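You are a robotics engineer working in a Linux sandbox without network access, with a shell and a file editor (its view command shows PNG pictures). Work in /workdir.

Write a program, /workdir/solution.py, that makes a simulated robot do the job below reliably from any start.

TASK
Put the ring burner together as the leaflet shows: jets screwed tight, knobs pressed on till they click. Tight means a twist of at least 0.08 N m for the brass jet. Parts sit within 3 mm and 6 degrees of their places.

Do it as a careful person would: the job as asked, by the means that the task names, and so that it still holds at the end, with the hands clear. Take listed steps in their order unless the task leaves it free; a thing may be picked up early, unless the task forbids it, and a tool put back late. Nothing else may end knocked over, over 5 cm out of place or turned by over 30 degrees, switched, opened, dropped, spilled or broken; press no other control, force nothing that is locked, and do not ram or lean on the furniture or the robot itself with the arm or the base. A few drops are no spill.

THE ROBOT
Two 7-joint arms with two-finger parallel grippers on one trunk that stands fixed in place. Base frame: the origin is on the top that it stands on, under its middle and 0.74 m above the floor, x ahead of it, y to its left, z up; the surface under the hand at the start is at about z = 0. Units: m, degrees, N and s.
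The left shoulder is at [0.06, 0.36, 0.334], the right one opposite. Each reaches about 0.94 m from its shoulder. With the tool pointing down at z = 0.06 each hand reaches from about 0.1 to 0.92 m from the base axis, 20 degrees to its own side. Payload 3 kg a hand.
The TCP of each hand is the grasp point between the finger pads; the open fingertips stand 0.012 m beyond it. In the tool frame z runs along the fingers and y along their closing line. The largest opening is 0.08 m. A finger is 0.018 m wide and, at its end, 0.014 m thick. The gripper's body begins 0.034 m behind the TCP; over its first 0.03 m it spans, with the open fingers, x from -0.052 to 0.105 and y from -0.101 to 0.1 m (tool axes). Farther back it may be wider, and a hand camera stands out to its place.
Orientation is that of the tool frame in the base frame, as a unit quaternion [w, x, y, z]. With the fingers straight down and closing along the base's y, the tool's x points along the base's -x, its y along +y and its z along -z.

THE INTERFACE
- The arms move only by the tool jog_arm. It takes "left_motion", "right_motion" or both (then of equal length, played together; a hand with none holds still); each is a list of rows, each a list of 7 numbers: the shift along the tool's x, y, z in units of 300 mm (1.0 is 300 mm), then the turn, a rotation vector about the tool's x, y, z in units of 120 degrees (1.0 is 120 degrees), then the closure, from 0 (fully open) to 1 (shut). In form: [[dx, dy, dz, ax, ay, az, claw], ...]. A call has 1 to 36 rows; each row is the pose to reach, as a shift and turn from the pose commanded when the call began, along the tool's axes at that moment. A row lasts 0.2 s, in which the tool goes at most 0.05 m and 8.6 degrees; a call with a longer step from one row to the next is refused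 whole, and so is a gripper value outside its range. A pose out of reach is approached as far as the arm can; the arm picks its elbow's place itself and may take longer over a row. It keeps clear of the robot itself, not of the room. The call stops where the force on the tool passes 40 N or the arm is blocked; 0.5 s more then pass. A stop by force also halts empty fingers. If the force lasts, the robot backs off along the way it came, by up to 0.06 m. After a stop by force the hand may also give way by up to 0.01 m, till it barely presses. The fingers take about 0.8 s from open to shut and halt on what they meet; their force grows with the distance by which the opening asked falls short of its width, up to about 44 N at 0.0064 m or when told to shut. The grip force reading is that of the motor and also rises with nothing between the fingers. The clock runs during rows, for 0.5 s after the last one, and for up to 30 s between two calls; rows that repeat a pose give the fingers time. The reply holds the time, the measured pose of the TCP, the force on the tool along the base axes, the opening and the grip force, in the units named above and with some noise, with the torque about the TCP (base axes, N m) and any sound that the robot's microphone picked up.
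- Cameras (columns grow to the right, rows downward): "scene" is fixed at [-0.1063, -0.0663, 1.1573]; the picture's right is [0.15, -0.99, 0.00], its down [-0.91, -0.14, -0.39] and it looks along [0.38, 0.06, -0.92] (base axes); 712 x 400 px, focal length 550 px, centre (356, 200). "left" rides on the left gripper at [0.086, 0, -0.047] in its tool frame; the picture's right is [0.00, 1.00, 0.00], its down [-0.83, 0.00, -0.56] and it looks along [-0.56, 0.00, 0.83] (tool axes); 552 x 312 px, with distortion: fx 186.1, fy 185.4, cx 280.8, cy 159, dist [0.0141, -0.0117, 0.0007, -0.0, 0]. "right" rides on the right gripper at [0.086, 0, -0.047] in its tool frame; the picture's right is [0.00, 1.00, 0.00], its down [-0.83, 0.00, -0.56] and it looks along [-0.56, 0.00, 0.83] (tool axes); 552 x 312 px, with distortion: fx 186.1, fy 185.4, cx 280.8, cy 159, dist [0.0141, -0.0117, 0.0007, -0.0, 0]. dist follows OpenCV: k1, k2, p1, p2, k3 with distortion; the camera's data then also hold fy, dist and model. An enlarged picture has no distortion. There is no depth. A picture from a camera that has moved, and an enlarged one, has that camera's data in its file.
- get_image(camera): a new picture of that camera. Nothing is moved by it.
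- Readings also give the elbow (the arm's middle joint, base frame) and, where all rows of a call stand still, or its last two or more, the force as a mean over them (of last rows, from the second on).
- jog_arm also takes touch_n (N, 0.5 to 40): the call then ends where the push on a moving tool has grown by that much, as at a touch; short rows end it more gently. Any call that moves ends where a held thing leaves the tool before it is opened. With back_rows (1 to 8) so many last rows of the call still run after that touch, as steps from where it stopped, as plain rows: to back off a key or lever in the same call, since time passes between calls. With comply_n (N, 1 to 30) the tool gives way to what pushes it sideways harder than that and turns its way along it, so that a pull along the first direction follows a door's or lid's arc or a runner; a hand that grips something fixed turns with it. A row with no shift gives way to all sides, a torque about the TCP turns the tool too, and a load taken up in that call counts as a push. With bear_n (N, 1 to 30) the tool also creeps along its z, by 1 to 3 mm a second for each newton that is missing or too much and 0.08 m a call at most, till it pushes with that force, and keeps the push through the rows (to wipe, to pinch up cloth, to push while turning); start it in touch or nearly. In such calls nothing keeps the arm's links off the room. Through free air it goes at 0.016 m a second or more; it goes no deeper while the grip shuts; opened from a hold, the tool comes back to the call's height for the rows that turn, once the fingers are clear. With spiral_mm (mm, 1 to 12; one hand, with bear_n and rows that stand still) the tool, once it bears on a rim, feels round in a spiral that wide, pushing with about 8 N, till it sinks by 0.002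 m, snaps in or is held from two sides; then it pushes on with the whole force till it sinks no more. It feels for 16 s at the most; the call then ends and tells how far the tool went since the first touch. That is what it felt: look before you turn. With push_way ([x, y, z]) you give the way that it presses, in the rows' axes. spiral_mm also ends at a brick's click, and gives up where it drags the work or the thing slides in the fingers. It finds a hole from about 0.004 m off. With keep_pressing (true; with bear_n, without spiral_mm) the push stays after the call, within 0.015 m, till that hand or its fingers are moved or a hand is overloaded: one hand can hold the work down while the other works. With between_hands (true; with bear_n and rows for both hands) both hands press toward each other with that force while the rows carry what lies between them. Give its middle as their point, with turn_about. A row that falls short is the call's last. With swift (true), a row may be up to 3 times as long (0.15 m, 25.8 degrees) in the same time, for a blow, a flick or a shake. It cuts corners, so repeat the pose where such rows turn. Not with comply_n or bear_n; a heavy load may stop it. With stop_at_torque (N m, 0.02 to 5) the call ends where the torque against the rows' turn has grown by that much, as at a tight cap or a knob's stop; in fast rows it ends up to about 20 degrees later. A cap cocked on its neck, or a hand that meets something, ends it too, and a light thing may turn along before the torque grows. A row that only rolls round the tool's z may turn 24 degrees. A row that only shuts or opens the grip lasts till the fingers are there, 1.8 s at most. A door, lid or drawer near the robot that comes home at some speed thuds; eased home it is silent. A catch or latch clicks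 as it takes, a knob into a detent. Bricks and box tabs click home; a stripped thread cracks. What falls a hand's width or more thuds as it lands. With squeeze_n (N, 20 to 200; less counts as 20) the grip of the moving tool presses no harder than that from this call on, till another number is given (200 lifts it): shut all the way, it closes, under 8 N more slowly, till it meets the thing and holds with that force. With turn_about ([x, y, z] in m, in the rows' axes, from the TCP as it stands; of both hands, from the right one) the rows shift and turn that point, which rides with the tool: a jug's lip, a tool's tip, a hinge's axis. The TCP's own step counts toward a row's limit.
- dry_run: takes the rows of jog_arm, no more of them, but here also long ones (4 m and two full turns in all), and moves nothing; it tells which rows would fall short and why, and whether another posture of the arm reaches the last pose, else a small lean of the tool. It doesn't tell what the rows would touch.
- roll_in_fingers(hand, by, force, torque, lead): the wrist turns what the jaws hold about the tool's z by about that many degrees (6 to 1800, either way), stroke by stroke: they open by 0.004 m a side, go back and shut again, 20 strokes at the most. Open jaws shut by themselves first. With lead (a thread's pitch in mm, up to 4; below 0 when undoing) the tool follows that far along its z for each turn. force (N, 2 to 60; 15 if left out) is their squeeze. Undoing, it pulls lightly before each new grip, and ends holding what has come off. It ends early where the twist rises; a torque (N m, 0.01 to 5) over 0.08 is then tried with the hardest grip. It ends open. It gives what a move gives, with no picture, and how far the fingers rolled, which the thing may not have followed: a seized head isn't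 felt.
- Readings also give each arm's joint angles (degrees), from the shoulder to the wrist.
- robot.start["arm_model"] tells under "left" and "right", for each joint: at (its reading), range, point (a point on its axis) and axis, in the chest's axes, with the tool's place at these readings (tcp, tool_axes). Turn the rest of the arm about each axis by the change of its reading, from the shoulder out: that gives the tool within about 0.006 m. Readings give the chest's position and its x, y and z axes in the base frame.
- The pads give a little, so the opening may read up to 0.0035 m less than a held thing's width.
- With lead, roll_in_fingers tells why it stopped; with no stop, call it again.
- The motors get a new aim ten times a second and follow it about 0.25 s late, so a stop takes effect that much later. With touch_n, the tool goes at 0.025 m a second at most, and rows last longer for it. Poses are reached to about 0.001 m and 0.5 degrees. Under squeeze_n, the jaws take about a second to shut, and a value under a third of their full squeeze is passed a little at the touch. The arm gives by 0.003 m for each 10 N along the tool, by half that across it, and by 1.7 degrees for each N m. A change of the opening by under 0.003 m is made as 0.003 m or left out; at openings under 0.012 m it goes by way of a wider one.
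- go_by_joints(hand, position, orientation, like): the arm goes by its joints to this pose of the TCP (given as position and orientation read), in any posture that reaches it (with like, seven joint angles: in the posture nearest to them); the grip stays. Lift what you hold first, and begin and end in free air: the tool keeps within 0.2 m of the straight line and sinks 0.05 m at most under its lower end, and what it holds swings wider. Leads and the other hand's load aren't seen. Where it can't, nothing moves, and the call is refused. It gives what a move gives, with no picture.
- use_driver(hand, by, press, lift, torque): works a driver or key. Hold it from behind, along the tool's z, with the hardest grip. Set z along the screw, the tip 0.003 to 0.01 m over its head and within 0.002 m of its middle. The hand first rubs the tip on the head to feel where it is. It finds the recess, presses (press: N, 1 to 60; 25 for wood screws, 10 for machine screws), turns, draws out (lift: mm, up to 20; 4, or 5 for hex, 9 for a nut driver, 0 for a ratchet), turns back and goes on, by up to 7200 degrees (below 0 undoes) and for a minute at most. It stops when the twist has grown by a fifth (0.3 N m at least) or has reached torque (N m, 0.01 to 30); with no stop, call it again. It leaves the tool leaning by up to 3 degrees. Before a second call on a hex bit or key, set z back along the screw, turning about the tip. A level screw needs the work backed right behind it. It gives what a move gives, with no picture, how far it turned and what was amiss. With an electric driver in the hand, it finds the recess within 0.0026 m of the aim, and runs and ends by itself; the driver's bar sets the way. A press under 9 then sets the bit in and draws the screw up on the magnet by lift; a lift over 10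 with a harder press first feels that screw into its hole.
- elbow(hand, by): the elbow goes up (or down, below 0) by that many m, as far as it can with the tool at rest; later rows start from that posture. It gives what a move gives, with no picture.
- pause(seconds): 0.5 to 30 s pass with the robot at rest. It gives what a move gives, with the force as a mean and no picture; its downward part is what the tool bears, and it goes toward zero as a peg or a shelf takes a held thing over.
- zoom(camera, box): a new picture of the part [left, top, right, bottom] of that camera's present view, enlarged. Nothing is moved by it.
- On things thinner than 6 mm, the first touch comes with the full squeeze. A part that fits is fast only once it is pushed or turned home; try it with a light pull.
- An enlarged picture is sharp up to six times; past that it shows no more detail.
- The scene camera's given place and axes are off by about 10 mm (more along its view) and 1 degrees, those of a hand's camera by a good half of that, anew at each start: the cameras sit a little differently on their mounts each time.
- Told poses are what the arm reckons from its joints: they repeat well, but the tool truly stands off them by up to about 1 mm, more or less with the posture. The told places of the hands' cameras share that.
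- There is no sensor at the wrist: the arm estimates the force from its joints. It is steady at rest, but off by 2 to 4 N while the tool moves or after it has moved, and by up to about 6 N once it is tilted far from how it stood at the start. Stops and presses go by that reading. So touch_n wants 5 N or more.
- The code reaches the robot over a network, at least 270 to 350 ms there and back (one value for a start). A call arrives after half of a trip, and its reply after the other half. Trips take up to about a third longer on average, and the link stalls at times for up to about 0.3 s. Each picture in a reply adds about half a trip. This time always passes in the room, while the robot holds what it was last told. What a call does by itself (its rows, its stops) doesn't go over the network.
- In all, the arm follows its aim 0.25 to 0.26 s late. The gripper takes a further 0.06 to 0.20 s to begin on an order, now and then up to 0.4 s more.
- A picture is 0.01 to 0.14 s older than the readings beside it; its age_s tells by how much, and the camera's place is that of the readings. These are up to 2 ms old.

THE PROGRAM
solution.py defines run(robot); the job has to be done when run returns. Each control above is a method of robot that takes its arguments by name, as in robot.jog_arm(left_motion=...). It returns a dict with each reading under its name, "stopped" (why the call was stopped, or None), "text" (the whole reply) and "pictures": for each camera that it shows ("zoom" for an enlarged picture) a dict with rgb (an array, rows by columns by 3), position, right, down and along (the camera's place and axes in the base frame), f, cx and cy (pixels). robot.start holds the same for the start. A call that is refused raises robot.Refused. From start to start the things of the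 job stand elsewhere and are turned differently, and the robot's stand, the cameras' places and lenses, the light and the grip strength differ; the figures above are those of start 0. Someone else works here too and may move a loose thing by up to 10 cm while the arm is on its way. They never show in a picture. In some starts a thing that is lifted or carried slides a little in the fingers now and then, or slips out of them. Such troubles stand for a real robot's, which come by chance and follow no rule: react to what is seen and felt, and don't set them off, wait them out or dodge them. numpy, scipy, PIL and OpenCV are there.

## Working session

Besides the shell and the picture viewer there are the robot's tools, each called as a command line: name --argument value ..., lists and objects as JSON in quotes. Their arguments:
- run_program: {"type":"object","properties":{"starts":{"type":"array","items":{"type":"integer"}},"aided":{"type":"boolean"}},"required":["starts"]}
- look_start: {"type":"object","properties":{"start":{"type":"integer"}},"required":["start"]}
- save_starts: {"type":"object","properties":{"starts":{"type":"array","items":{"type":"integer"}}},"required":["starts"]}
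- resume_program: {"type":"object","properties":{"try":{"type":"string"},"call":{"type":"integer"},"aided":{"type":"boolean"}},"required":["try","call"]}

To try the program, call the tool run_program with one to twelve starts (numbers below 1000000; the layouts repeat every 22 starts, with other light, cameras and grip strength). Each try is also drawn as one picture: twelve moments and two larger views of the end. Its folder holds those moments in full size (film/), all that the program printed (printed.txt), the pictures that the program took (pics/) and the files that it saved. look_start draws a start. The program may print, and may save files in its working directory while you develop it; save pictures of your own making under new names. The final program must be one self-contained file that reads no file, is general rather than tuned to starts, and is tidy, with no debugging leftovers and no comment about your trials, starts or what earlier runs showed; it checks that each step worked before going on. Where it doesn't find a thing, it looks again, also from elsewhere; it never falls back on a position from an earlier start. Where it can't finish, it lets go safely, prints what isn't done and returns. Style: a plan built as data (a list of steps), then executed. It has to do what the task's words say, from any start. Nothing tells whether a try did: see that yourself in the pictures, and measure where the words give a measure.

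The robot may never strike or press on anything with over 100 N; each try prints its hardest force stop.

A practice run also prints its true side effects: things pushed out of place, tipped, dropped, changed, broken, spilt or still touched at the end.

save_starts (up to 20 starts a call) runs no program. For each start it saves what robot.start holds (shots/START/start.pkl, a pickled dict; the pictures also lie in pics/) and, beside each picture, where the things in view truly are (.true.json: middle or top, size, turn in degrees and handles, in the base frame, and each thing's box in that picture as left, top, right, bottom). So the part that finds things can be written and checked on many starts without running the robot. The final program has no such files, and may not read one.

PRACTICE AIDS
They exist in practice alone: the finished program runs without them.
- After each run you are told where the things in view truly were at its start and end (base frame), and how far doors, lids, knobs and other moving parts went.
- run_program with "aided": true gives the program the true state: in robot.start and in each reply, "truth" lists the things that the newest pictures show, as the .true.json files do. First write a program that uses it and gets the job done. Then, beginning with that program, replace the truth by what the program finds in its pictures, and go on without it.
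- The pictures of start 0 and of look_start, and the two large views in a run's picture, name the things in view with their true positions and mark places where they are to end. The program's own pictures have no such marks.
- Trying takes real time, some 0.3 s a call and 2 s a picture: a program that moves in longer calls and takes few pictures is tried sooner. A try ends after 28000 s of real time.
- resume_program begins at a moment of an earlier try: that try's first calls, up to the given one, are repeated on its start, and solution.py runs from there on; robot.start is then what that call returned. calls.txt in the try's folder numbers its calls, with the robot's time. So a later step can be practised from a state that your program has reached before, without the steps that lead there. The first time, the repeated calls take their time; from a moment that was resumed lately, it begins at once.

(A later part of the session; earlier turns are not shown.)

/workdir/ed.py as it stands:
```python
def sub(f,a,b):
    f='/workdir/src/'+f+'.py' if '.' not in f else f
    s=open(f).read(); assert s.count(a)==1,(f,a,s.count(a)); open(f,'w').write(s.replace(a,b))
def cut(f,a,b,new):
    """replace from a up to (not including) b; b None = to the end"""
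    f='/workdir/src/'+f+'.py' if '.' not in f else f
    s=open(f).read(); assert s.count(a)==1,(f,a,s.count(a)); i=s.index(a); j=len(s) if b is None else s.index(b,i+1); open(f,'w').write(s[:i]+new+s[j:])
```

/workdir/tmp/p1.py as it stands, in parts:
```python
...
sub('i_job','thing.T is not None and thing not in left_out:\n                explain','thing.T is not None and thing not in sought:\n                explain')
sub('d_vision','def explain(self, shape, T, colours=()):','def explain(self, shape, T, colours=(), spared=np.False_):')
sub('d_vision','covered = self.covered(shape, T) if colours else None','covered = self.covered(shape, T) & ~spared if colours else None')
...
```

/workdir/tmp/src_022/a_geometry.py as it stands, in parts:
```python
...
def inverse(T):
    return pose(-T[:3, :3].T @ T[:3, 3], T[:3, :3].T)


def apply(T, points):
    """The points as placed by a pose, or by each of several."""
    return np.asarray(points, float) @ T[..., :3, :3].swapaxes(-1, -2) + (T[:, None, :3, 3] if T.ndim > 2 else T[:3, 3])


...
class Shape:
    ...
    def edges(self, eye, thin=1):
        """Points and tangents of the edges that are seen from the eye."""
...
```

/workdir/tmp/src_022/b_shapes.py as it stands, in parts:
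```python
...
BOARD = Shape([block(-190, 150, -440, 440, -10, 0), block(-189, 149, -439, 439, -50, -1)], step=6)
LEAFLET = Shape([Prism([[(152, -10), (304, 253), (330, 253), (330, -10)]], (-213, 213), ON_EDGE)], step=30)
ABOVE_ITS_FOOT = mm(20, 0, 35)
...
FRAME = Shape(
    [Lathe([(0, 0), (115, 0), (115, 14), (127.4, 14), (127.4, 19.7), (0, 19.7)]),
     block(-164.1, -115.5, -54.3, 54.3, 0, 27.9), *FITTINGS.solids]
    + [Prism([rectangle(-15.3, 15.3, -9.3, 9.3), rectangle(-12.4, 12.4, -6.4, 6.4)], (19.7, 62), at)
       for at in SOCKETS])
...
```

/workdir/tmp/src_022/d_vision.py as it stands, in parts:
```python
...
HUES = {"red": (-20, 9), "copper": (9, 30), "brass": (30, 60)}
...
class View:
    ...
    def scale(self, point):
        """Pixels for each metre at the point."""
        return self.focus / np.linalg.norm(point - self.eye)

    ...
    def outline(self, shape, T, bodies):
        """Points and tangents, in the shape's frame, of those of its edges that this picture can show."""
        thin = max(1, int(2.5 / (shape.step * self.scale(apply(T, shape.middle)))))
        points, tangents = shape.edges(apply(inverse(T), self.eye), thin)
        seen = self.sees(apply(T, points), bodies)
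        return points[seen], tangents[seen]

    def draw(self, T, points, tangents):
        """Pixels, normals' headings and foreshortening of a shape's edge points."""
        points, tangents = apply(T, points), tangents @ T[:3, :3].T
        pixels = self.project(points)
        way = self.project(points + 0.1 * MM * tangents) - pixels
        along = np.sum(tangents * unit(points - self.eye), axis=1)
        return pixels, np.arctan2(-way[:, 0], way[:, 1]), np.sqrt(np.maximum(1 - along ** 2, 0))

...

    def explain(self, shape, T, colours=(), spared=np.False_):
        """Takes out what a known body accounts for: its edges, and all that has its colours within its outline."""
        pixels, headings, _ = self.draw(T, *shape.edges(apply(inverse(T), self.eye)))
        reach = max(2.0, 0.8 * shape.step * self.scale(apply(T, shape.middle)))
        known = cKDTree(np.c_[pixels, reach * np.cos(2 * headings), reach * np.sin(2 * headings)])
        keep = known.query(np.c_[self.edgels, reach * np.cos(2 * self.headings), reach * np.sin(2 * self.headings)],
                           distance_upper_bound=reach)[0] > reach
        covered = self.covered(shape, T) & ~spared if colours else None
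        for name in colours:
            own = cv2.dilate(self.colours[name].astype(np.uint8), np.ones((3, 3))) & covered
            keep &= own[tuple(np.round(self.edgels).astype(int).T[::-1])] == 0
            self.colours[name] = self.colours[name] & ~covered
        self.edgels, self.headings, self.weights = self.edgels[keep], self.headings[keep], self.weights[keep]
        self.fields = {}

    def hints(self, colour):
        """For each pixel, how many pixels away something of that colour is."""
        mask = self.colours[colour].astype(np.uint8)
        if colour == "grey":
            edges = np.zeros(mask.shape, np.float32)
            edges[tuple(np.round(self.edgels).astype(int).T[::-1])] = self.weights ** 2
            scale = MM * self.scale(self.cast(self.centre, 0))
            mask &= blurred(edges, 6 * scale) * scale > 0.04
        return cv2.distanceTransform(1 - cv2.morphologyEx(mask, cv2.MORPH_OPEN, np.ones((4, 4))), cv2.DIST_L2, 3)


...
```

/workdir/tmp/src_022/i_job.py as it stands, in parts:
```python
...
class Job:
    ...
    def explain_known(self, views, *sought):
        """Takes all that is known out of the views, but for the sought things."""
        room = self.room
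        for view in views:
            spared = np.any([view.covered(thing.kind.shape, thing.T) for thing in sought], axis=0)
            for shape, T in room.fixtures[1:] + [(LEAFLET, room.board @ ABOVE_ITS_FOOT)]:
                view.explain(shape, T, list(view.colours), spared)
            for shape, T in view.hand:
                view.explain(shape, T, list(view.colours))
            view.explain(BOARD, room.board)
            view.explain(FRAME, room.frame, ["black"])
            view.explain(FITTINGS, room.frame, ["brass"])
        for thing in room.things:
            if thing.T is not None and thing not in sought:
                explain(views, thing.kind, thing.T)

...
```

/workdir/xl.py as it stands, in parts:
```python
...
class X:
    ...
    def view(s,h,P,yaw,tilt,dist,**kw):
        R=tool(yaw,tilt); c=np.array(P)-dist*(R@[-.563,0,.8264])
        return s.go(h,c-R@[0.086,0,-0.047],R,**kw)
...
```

View /workdir/tmp/v.png

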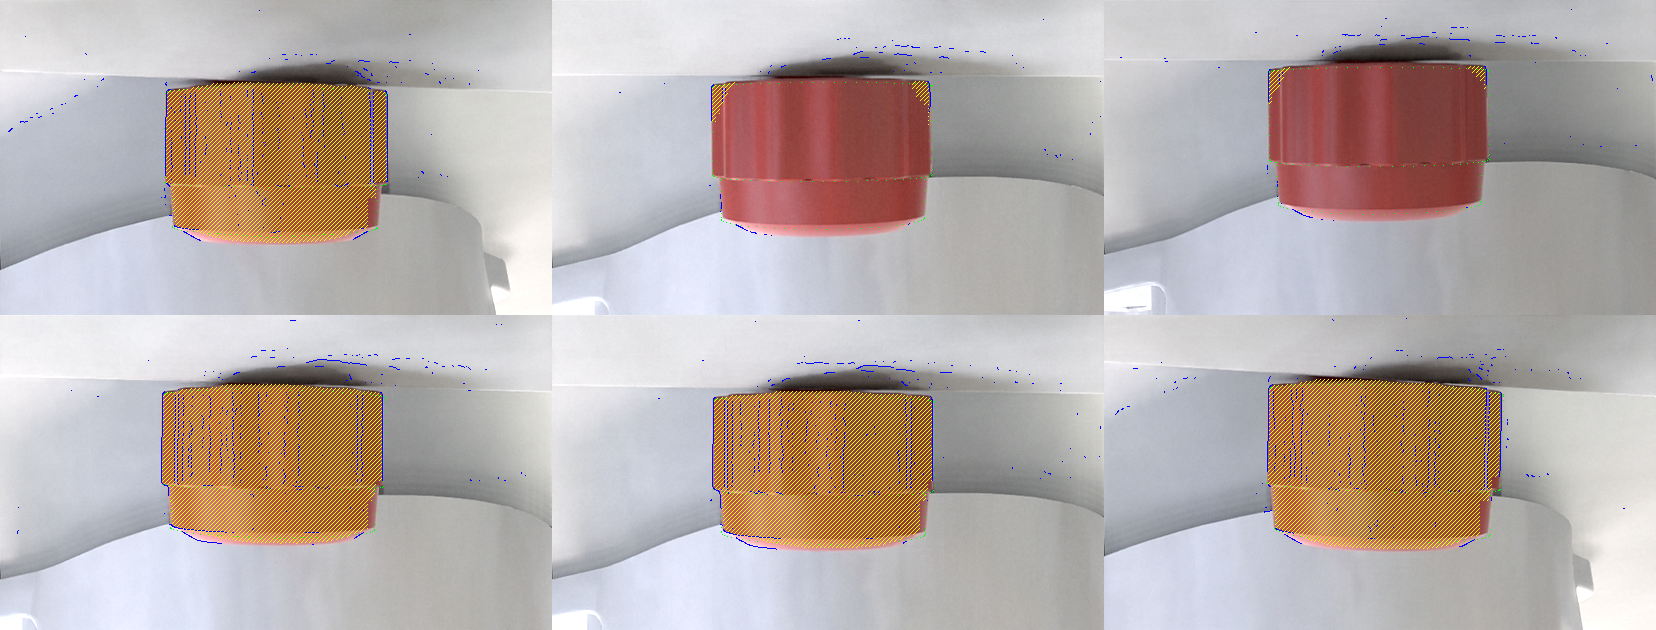

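```bash
cd /workdir && export OMP_NUM_THREADS=1 OPENBLAS_NUM_THREADS=1 && cat > tmp/e2.py <<'E'
import sys; sys.path.insert(0,'/workdir')
from ed import *
cut('d_vision','    def explain(self, shape, T, colours=(), spared=np.False_):','    def hints(self, colour):','''    def vivid(self):
        """The pixels in or next to a patch of a vivid colour."""
        patches = cv2.morphologyEx(np.any([self.colours[name] for name in HUES], axis=0).astype(np.uint8),
                                   cv2.MORPH_OPEN, np.ones((5, 5)))
        return cv2.dilate(patches, np.ones((7, 7))) > 0

    def explain(self, shape, T, colours=(), spared=False):
        """Takes out what a known body accounts for: its edges, and all that has its colours within its outline."""
        pixels, headings, _ = self.draw(T, *shape.edges(apply(inverse(T), self.eye)))
        reach = max(2.0, 0.8 * shape.step * self.scale(apply(T, shape.middle)))
        known = cKDTree(np.c_[pixels, reach * np.cos(2 * headings), reach * np.sin(2 * headings)])
        keep = known.query(np.c_[self.edgels, reach * np.cos(2 * self.headings), reach * np.sin(2 * self.headings)],
                           distance_upper_bound=reach)[0] > reach
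        spared, at = np.broadcast_to(spared, self.size[::-1]), tuple(np.round(self.edgels).astype(int).T[::-1])
        covered = self.covered(shape, T) & ~spared if colours else None
        for name in colours:
            keep &= (cv2.dilate(self.colours[name].astype(np.uint8), np.ones((3, 3))) & covered)[at] == 0
            self.colours[name] = self.colours[name] & ~covered
        keep |= spared[at]
        self.edgels, self.headings, self.weights = self.edgels[keep], self.headings[keep], self.weights[keep]
        self.fields = {}

''')
cut('i_job','''            for shape, T in room.fixtures[1:] + [(LEAFLET, room.board @ ABOVE_ITS_FOOT)]:''','''            view.explain(FRAME, room.frame, ["black"])''','''            view.explain(LEAFLET, room.board @ ABOVE_ITS_FOOT, list(view.colours), spared)
            for shape, T in view.hand:
                view.explain(shape, T, list(view.colours))
            vivid = view.vivid()
            for shape, T in room.fixtures[1:]:
                view.explain(shape, T, ["grey", "black"], spared | vivid)
            view.explain(BOARD, room.board, (), vivid)
''')
E
python tmp/e2.py && python tmp/t51.py | grep -v 'from.*s[1-9]' 
```

```text
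633 eye [ 0.292 -0.259  0.069] expected [ 0.1814 -0.3184  0.0078] [-0.43 -0.    0.9 ]
   from [ 0.181 -0.318  0.008] t25 s0.0 -> [ 0.1821 -0.3199  0.0088] ax[-0.32  0.05  0.95] t19 score 5.1 share 0.63 head 1.5 agr 0.63(0.67)/66
True [ 0.1821 -0.3199  0.0088] [-0.32  0.05  0.95]
678 eye [ 0.303 -0.286  0.07 ] expected [ 0.1814 -0.3184  0.0078] [-0.43 -0.    0.9 ]
   from [ 0.181 -0.318  0.008] t25 s0.0 -> [ 0.183  -0.3193  0.0072] ax[-0.42 -0.01  0.91] t25 score 5.8 share 0.86 head 0.3 agr 0.86(0.86)/45
True [ 0.183  -0.3193  0.0072] [-0.42 -0.01  0.91]
679 eye [ 0.303 -0.286  0.07 ] expected [ 0.1814 -0.3184  0.0078] [-0.43 -0.    0.9 ]
   from [ 0.181 -0.318  0.008] t25 s0.0 -> [ 0.1833 -0.3192  0.0073] ax[-0.42 -0.01  0.91] t25 score 5.3 share 0.77 head 0.4 agr 0.77(0.77)/46
True [ 0.1833 -0.3192  0.0073] [-0.42 -0.01  0.91]
695 eye [ 0.302 -0.28   0.073] expected [ 0.1814 -0.3184  0.0078] [-0.43 -0.    0.9 ]
   from [ 0.181 -0.318  0.008] t25 s0.0 -> [ 0.1819 -0.3194  0.0086] ax[-0.31  0.02  0.95] t18 score 4.7 share 0.57 head 1.2 agr 0.57(0.62)/67
True [ 0.1819 -0.3194  0.0086] [-0.31  0.02  0.95]
744 eye [ 0.302 -0.284  0.07 ] expected [ 0.1814 -0.3184  0.0078] [-0.43 -0.    0.9 ]
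   from [ 0.181 -0.318  0.008] t25 s0.0 -> [ 0.1813 -0.3196  0.0085] ax[-0.3   0.02  0.95] t17 score 3.8 share 0.46 head 1.3 agr 0.46(0.53)/65
True [ 0.1813 -0.3196  0.0085] [-0.3   0.02  0.95]
700 eye [ 0.286 -0.256  0.064] expected [ 0.1814 -0.3184  0.0078] [-0.43 -0.    0.9 ]
   from [ 0.181 -0.318  0.008] t25 s0.0 -> [ 0.1818 -0.3198  0.0088] ax[-0.31  0.06  0.95] t18 score 2.8 share 0.54 head 1.2 agr 0.54(0.60)/65
True [ 0.1818 -0.3198  0.0088] [-0.31  0.06  0.95]
```

```bash
cd /workdir && wc -l src/* && ls tmp | head -100
```

```text
# NOTES (dev only)
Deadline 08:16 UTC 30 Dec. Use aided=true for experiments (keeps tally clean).
## context 5
Knob click is reported as "heard: snap" (20-30 N); "pop" = pulled off (never pull a snapped knob: lifts the frame). After bear_n the commanded pose stays deep (0.35 mm/N): unload first.
follow_frame/make_sure_of_frame handle a shifted frame. Run 018 = first full aided no-cache run, starts 22..32.
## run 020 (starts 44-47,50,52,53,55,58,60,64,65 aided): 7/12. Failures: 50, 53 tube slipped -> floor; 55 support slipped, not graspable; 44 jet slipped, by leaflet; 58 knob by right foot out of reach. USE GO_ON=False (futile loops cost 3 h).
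   296 src/a_geometry.py
    57 src/b_shapes.py
   122 src/c_kinematics.py
   289 src/d_vision.py
   143 src/e_arm.py
   265 src/f_room.py
   162 src/g_search.py
   309 src/h_moves.py
   504 src/i_job.py
   107 src/j_plan.py
  2254 total
a.png
a0.png
a12.png
a16.png
a3.png
a5.png
a9.png
b.png
ba.py
barfit.pkl
barmodel.py
e1.py
e2.py
e3.py
found0.pkl
found1.pkl
found10.pkl
found11.pkl
found12.pkl
found13.pkl
found14.pkl
found15.pkl
found16.pkl
found17.pkl
found18.pkl
found19.pkl
found2.pkl
found20.pkl
found21.pkl
found3.pkl
found4.pkl
found5.pkl
found6.pkl
found7.pkl
found8.pkl
found9.pkl
found_old
keep.pkl
lm.py
log.pkl
m.py
m1.py
meas.py
mon.txt
mount0r.npy
o1
o2
o3
p1.py
p10.py
p11.py
p12.py
p13.py
p2.py
p3.pkl
p3.py
p4.py
p5.py
p6.pkl
p6.py
p7.py
p8.py
p9.py
plan_a.txt
probe_rows.pkl
prof
s1
s2
sheet.py
sheet0.png
sheet12.png
sheet18.png
sheet6.png
src_018
src_019
src_020
src_022
sumfound.py
t1.py
t10.py
t11.py
t12.py
t13.py
t14.py
t15.py
t16.py
t17.py
t18.py
t19.py
t2.py
t20.py
t21.py
t22.py
t23.py
t24.py
t25.py
t26.py
t27.py
t28.py
t29.py
```

```bash
cd /workdir && cat src/a_geometry.py src/b_shapes.py
```

```text
import itertools
from collections import Counter, namedtuple
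from contextlib import suppress
from dataclasses import dataclass
from functools import cached_property

import cv2
import numpy as np
from scipy.optimize import least_squares
from scipy.sparse.csgraph import dijkstra
from scipy.spatial import cKDTree
from scipy.spatial.distance import cdist
from scipy.spatial.transform import Rotation

MM = 0.001
X, Y, Z = np.eye(3)


# ---------------------------------------------------------------- poses

def unit(v):
    return np.asarray(v, float) / (np.linalg.norm(v, axis=-1, keepdims=True) + 1e-12)


def spin(vector):
    """Rotation matrix of a rotation vector in radians."""
    return cv2.Rodrigues(np.asarray(vector, float))[0]


def turn(axis, degrees):
    return spin(unit(axis) * np.radians(degrees))


def spin_vector(R):
    return Rotation.from_matrix(R).as_rotvec()


def angle(a, b):
    return np.degrees(np.arccos(np.clip(unit(a) @ unit(b), -1, 1)))


def swing(a, b):
    """The shortest rotation that takes direction a to direction b."""
    axis = np.cross(a, b)
    if np.linalg.norm(axis) < 1e-9:
        axis = np.cross(a, X if abs(unit(a)[0]) < 0.9 else Y)
    return turn(axis, angle(a, b))


def pose(p=(0, 0, 0), R=None):
    T = np.eye(4)
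    T[:3, 3] = p
    if R is not None:
        T[:3, :3] = R
    return T


def inverse(T):
    return pose(-T[:3, :3].T @ T[:3, 3], T[:3, :3].T)


def apply(T, points):
    """The points as placed by a pose, or by each of several."""
    return np.asarray(points, float) @ T[..., :3, :3].swapaxes(-1, -2) + (T[:, None, :3, 3] if T.ndim > 2 else T[:3, 3])


def shifted(T, by):
    T = T.copy()
    T[..., :3, 3] += by
    return T


def turned(T, R, about):
    return pose(about + R @ (T[:3, 3] - about), R @ T[:3, :3])


def apart(A, B):
    """Distance and angle in degrees between two poses."""
    return (np.linalg.norm(A[:3, 3] - B[:3, 3]),
            np.degrees(np.linalg.norm(spin_vector(A[:3, :3].T @ B[:3, :3]))))


def close(A, B, millimetres, degrees):
    return bool(np.all(np.less(apart(A, B), (millimetres * MM, degrees))))


def blend(A, B, shares):
    """Poses at these shares of the straight way from A to B."""
    vector = spin_vector(A[:3, :3].T @ B[:3, :3])
    return [pose(A[:3, 3] + s * (B[:3, 3] - A[:3, 3]), A[:3, :3] @ spin(s * vector)) for s in shares]


def between(A, B, step=20 * MM, step_degrees=8):
    """Evenly spaced poses from A (left out) to B."""
    distance, degrees = apart(A, B)
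    count = int(max(1, np.ceil(distance / step), np.ceil(degrees / step_degrees)))
    return blend(A, B, np.arange(1, count + 1) / count)


def pointing_down(yaw, tilt=0):
    """A tool orientation; at yaw 0 the camera is on the robot's side, and a positive tilt lifts it."""
    return turn(Z, yaw) @ turn(Y, 180 + tilt)


# ---------------------------------------------------------------- solids

class Solid:
    """A flat outline (mm) swept into space, with its signed distance and its edges."""

    def __init__(self, outlines, at):
        self.outlines = [np.array(o, float) * MM for o in outlines]
        self.at = np.eye(4) if at is None else at
        self.back = inverse(self.at)
        corners = np.vstack(self.outlines)
        self.cell = max(0.2 * MM, np.ptp(corners, axis=0).max() / 500)
        self.low = corners.min(0) - 12 * MM
        self.high = corners.max(0) + 12 * MM
        columns, rows = np.ceil((self.high - self.low) / self.cell).astype(int) + 1
        mask = np.zeros((rows, columns), np.uint8)
        cv2.fillPoly(mask, [np.round((o - self.low) / self.cell * 16).astype(np.int32)
                            for o in self.filled()], 1, shift=4)
        outside, inside = (cv2.distanceTransform(m, cv2.DIST_L2, 5) for m in (1 - mask, mask))
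        self.field = (outside - np.maximum(inside - 1, 0)) * self.cell

    def filled(self):
        return self.outlines

    def flat_distance(self, a, b):
        ca, cb = np.clip(a, self.low[0], self.high[0]), np.clip(b, self.low[1], self.high[1])
        near = self.field[((cb - self.low[1]) / self.cell + 0.5).astype(int),
                          ((ca - self.low[0]) / self.cell + 0.5).astype(int)]
        return near + np.hypot(a - ca, b - cb)

    def sides(self):
        for outline in self.outlines:
            yield from zip(outline, np.roll(outline, -1, axis=0))


def line(a, b, step):
    count = max(1, int(round(np.linalg.norm(np.subtract(b, a)) / step)))
    s = (np.arange(count)[:, None] + 0.5) / count
    return a + s * np.subtract(b, a), np.tile(unit(np.subtract(b, a)), (count, 1))


def circle(radius, z, step):
    count = max(10, int(2 * np.pi * radius / step))
    t = np.arange(count) * 2 * np.pi / count
    return (np.c_[radius * np.cos(t), radius * np.sin(t), np.full(count, z)],
            np.c_[-np.sin(t), np.cos(t), np.zeros(count)])


def joined(pairs):
    return tuple(np.vstack(column) for column in zip(*pairs))


class Lathe(Solid):
    """A solid of revolution about z, from (radius, z) corners."""

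    def __init__(self, profile, at=None):
        super().__init__([profile], at)

    def filled(self):
        outline = self.outlines[0].copy()
        outline[outline[:, 0] == 0, 0] = -12 * MM
        return [outline]

    def distance(self, p):
        return self.flat_distance(np.hypot(p[..., 0], p[..., 1]), p[..., 2])

    def creases(self, step):
        return joined(circle(r, z, step) for r, z in self.outlines[0] if r > 0)

    def contours(self, eye, step):
        """The lines along which the view from the eye grazes the cones and cylinders."""
        found = []
        for (r0, z0), (r1, z1) in self.sides():
            if abs(z1 - z0) < step or r0 + r1 == 0:
                continue
            cosine = (r0 + (r1 - r0) * (eye[2] - z0) / (z1 - z0)) / (np.hypot(*eye[:2]) + 1e-9)
            if abs(cosine) < 1:
                for t in np.arctan2(eye[1], eye[0]) + np.arccos(cosine) * np.array([-1, 1]):
                    way = np.array([np.cos(t), np.sin(t), 0])
                    found.append(line(r0 * way + z0 * Z, r1 * way + z1 * Z, step))
        return found

    def skin(self, step):
        rings = [p for a, b in self.sides() for p in [a, *line(a, b, step)[0][1:]]]
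        return np.vstack([circle(r, z, step)[0] for r, z in rings if r > 0])


class Prism(Solid):
    """Outlines in x and y (later ones are holes), drawn out between two heights."""

    def __init__(self, outlines, heights, at=None):
        super().__init__(outlines, at)
        self.heights = np.array(heights, float) * MM

    def distance(self, p):
        flat = self.flat_distance(p[..., 0], p[..., 1])
        tall = np.abs(p[..., 2] - self.heights.mean()) - np.ptp(self.heights) / 2
        return np.minimum(np.maximum(flat, tall), 0) + np.hypot(np.maximum(flat, 0), np.maximum(tall, 0))

    def creases(self, step):
        found = [line(np.r_[a, z], np.r_[b, z], step) for a, b in self.sides() for z in self.heights]
        found += [line(np.r_[a, self.heights[0]], np.r_[a, self.heights[1]], step)
                  for outline in self.outlines if len(outline) < 16 for a in outline]
        return joined(found)

    def contours(self, eye, step):
        return []

    def skin(self, step):
        grid = np.stack(np.meshgrid(*map(np.arange, self.low, self.high, (step, step))), -1).reshape(-1, 2)
        face = grid[self.flat_distance(*grid.T) <= 0]
        rim = np.vstack([np.vstack([a, line(a, b, step)[0]]) for a, b in self.sides()])
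        levels = np.linspace(*self.heights, int(np.ptp(self.heights) / step) + 2)
        return np.vstack([np.c_[face, np.full(len(face), z)] for z in self.heights]
                         + [np.c_[rim, np.full(len(rim), z)] for z in levels])


def rectangle(x0, x1, y0, y1):
    return [(x0, y0), (x1, y0), (x1, y1), (x0, y1)]


def block(x0, x1, y0, y1, z0, z1, at=None):
    return Prism([rectangle(x0, x1, y0, y1)], (z0, z1), at)


def polygon(radius, count, x=0, y=0, phase=0):
    t = np.radians(phase) + np.arange(count) * 2 * np.pi / count
    return np.c_[x + radius * np.cos(t), y + radius * np.sin(t)]


def mm(x=0, y=0, z=0, R=None):
    return pose(np.array([x, y, z]) * MM, R)


class Shape:
    """A rigid union of solids, less the bores."""

    def __init__(self, solids, bores=(), step=1.5):
        self.solids, self.bores, self.step = list(solids), list(bores), step * MM
        self.creases = joined((apply(s.at, p), t @ s.at[:3, :3].T)
                              for s in self.solids + self.bores for p, t in [s.creases(self.step)])
        on_surface = np.abs(self.distance(self.creases[0])) < 0.8 * MM
        self.creases = tuple(column[on_surface] for column in self.creases)
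        low, high = self.creases[0].min(0), self.creases[0].max(0)
        self.middle, self.half = (low + high) / 2, (high - low) / 2
        self.radius = np.linalg.norm(self.creases[0] - self.middle, axis=1).max()
        self.skins, self.sketches = {}, {}

    def distance(self, points):
        distance = np.min([s.distance(apply(s.back, points)) for s in self.solids], axis=0)
        for bore in self.bores:
            distance = np.maximum(distance, -bore.distance(apply(bore.back, points)))
        return distance

    def skin(self, step=4 * MM):
        if step not in self.skins:
            self.skins[step] = np.vstack([apply(s.at, s.skin(step)) for s in self.solids])
        return self.skins[step]

    def hides(self, points, eye):
        """Which of the points this shape hides from the eye (all in its own frame)."""
        way = unit(eye - points)
        nearest = np.sum((self.middle - points) * way, axis=1)
        half = self.radius ** 2 - np.sum((points + nearest[:, None] * way - self.middle) ** 2, axis=1)
        half = np.sqrt(np.maximum(half, 0))
        gone = np.maximum(nearest - half, 0.8 * MM)
        end = np.minimum(nearest + half, np.linalg.norm(eye - points, axis=1) - 20 * MM)
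        hidden = np.zeros(len(points), bool)
        live = np.flatnonzero(gone < end)
        while len(live):
            distance = self.distance(points[live] + gone[live, None] * way[live])
            hidden[live] = distance < -0.1 * MM
            gone[live] += np.maximum(distance, 0.4 * MM + 0.15 * np.minimum(gone[live], 15 * MM))
            live = live[~hidden[live] & (gone[live] < end[live])]
        return hidden

    def edges(self, eye, thin=1):
        """Points and tangents of the edges that are seen from the eye."""
        found = [self.creases]
        for s in self.solids:
            found += [(apply(s.at, p), t @ s.at[:3, :3].T) for p, t in s.contours(apply(s.back, eye), self.step)]
        points, tangents = (column[::thin] for column in joined(found))
        seen = ~self.hides(points, eye)
        return points[seen], tangents[seen]

    def sketch(self, eye):
        """Fewer points of the edges, as seen from about the eye."""
        way = eye - self.middle
        key = (*np.round(5 * unit(way)), np.round(2 * np.log(np.linalg.norm(way))))
        if key not in self.sketches:
            self.sketches[key] = self.edges(self.middle + unit(key[:3]) * np.exp(key[3] / 2),
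                                            thin=max(1, len(self.creases[0]) // 300))
        return self.sketches[key]
# ---------------------------------------------------------------- the parts (mm, standing on z = 0)

BOARD_TOP = 10 * MM
STUDS = [(0, 0), (0, -68), (0, 68)]
STEMS = [(-143, -34), (-143, 34)]
SOCKETS = [mm(R=turn(Z, bearing)) @ mm(112.4) for bearing in (-135, 135, -45, 45)]
ON_EDGE = mm(R=turn(X, 90))


def lathe(*profile, step=1.5):
    return Shape([Lathe(profile)], step=step)


BOARD = Shape([block(-190, 150, -440, 440, -10, 0), block(-189, 149, -439, 439, -50, -1)], step=6)
LEAFLET = Shape([Prism([[(152, -10), (304, 253), (330, 253), (330, -10)]], (-213, 213), ON_EDGE)], step=30)
ABOVE_ITS_FOOT = mm(20, 0, 35)
FITTINGS = Shape(
    [Lathe([(0, 19.7), (11.9, 19.7), (11.9, 26.2), (10.5, 28), (3.8, 28), (3.8, 36.2), (0, 36.2)], mm(*at))
     for at in STUDS]
    + [Prism([polygon(11.1, 6)], (27.9, 36), mm(*at)) for at in STEMS]
    + [Lathe([(0, 36), (3.9, 36), (3.9, 47), (2.9, 48), (0, 48)], mm(*at)) for at in STEMS]
    + [Lathe([(0, 54.3), (4.2, 54.3), (4.2, 87), (0, 87)], mm(-143.5, 0, 20.3) @ ON_EDGE)])
FRAME = Shape(
    [Lathe([(0, 0), (115, 0), (115, 14), (127.4, 14), (127.4, 19.7), (0, 19.7)]),
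     block(-164.1, -115.5, -54.3, 54.3, 0, 27.9), *FITTINGS.solids]
    + [Prism([rectangle(-15.3, 15.3, -9.3, 9.3), rectangle(-12.4, 12.4, -6.4, 6.4)], (19.7, 62), at)
       for at in SOCKETS])

JET = lathe((4.5, 0), (8.35, 0), (8.35, 11.6), (8.35, 15.4), (3, 23.9), (0.7, 23.9), (0.7, 10), (4.5, 10), step=0.8)
TUBE = lathe((12.5, 0), (22, 0), (22, 3.2), (18, 3.2), (18, 54.4), (17, 55.4), (14, 55.4), (14, 61.5),
             (12.5, 62.6), (9.3, 62.6), (9.3, 40), (12.5, 36))
COLLAR = lathe((19, 0), (21.8, 0), (21.8, 18), (19, 18))
CUP = lathe((14.7, 0), (28, 0), (28, 17.3), (25, 17.3), (24.1, 16.3), (24.1, 7), (16.2, 7), (14.7, 5.3))
CAP = lathe((0, 0), (23, 0), (23, 5), (28.1, 5), (28.1, 12.6), (21.5, 17.6), (0, 18))
KNOB = lathe((4, 0), (16.6, 0), (16.6, 13.3), (15.4, 13.3), (15.4, 19.8), (0, 21.5), (0, 12), (4, 12))
BURNER_RING = Shape(
    [Lathe([(46.7, 0), (89.8, 0), (89.8, 18), (86.5, 18), (86.5, 8), (49.9, 8), (49.9, 18), (46.7, 18)])],
    [Lathe([(0, -9), (14.6, -9), (14.6, 0), (14.6, 8), (14.6, 19), (0, 19)], mm(0, y)) for y in (-68, 68)], step=3)
FLAME_RING = lathe((50.5, 0), (86, 0), (86, 6), (90, 6), (90, 10), (84, 15.8), (52, 15.8), (46, 10),
                   (46, 6), (50.5, 6), step=3)
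SUPPORT = Shape([Prism([[(-10.5, 0), (10.5, 0), (10.5, 86.6), (5.8, 92), (-52, 92), (-52, 82.4), (-10.5, 72.7)]],
                       (-4.8, 4.8), ON_EDGE)])
HOLDER = Shape([Prism([rectangle(-15.5, 15.5, -9.5, 9.5), rectangle(-11.5, 11.5, -6, 6)], (0, 22))])

# ---------------------------------------------------------------- the hand (mm, tool frame)

SIDEWAYS = mm(R=np.c_[Y, Z, X])
FINGER = Shape([Prism([[(0, 12), (13, 12), (15, 9), (15, -4), (26, -23), (26, -34), (0, -34)]], (-9, 9), SIDEWAYS)])
PALM = Shape([Prism([[(-20, -34), (20, -34), (32, -70), (32, -100), (-32, -100), (-32, -70)]], (-102, 102), ON_EDGE),
              Prism([[(-26, -41), (-45, -41), (-52, -48), (-52, -86), (-26, -86)]], (-21, 21), ON_EDGE),
              Prism([[(66, -60), (90, -46), (99, -52), (105, -62), (75, -90), (30, -100), (30, -86)]],
                    (-14, 14), ON_EDGE)], step=5)
CAMERA = mm(86, 0, -47, np.c_[Y, (-0.8269, 0, -0.5624), (-0.5624, 0, 0.8269)])


def finger_places(gap):
    return [pose(side * gap / 2 * Y, turn(Z, 90 - 90 * side)) for side in (1, -1)]
```

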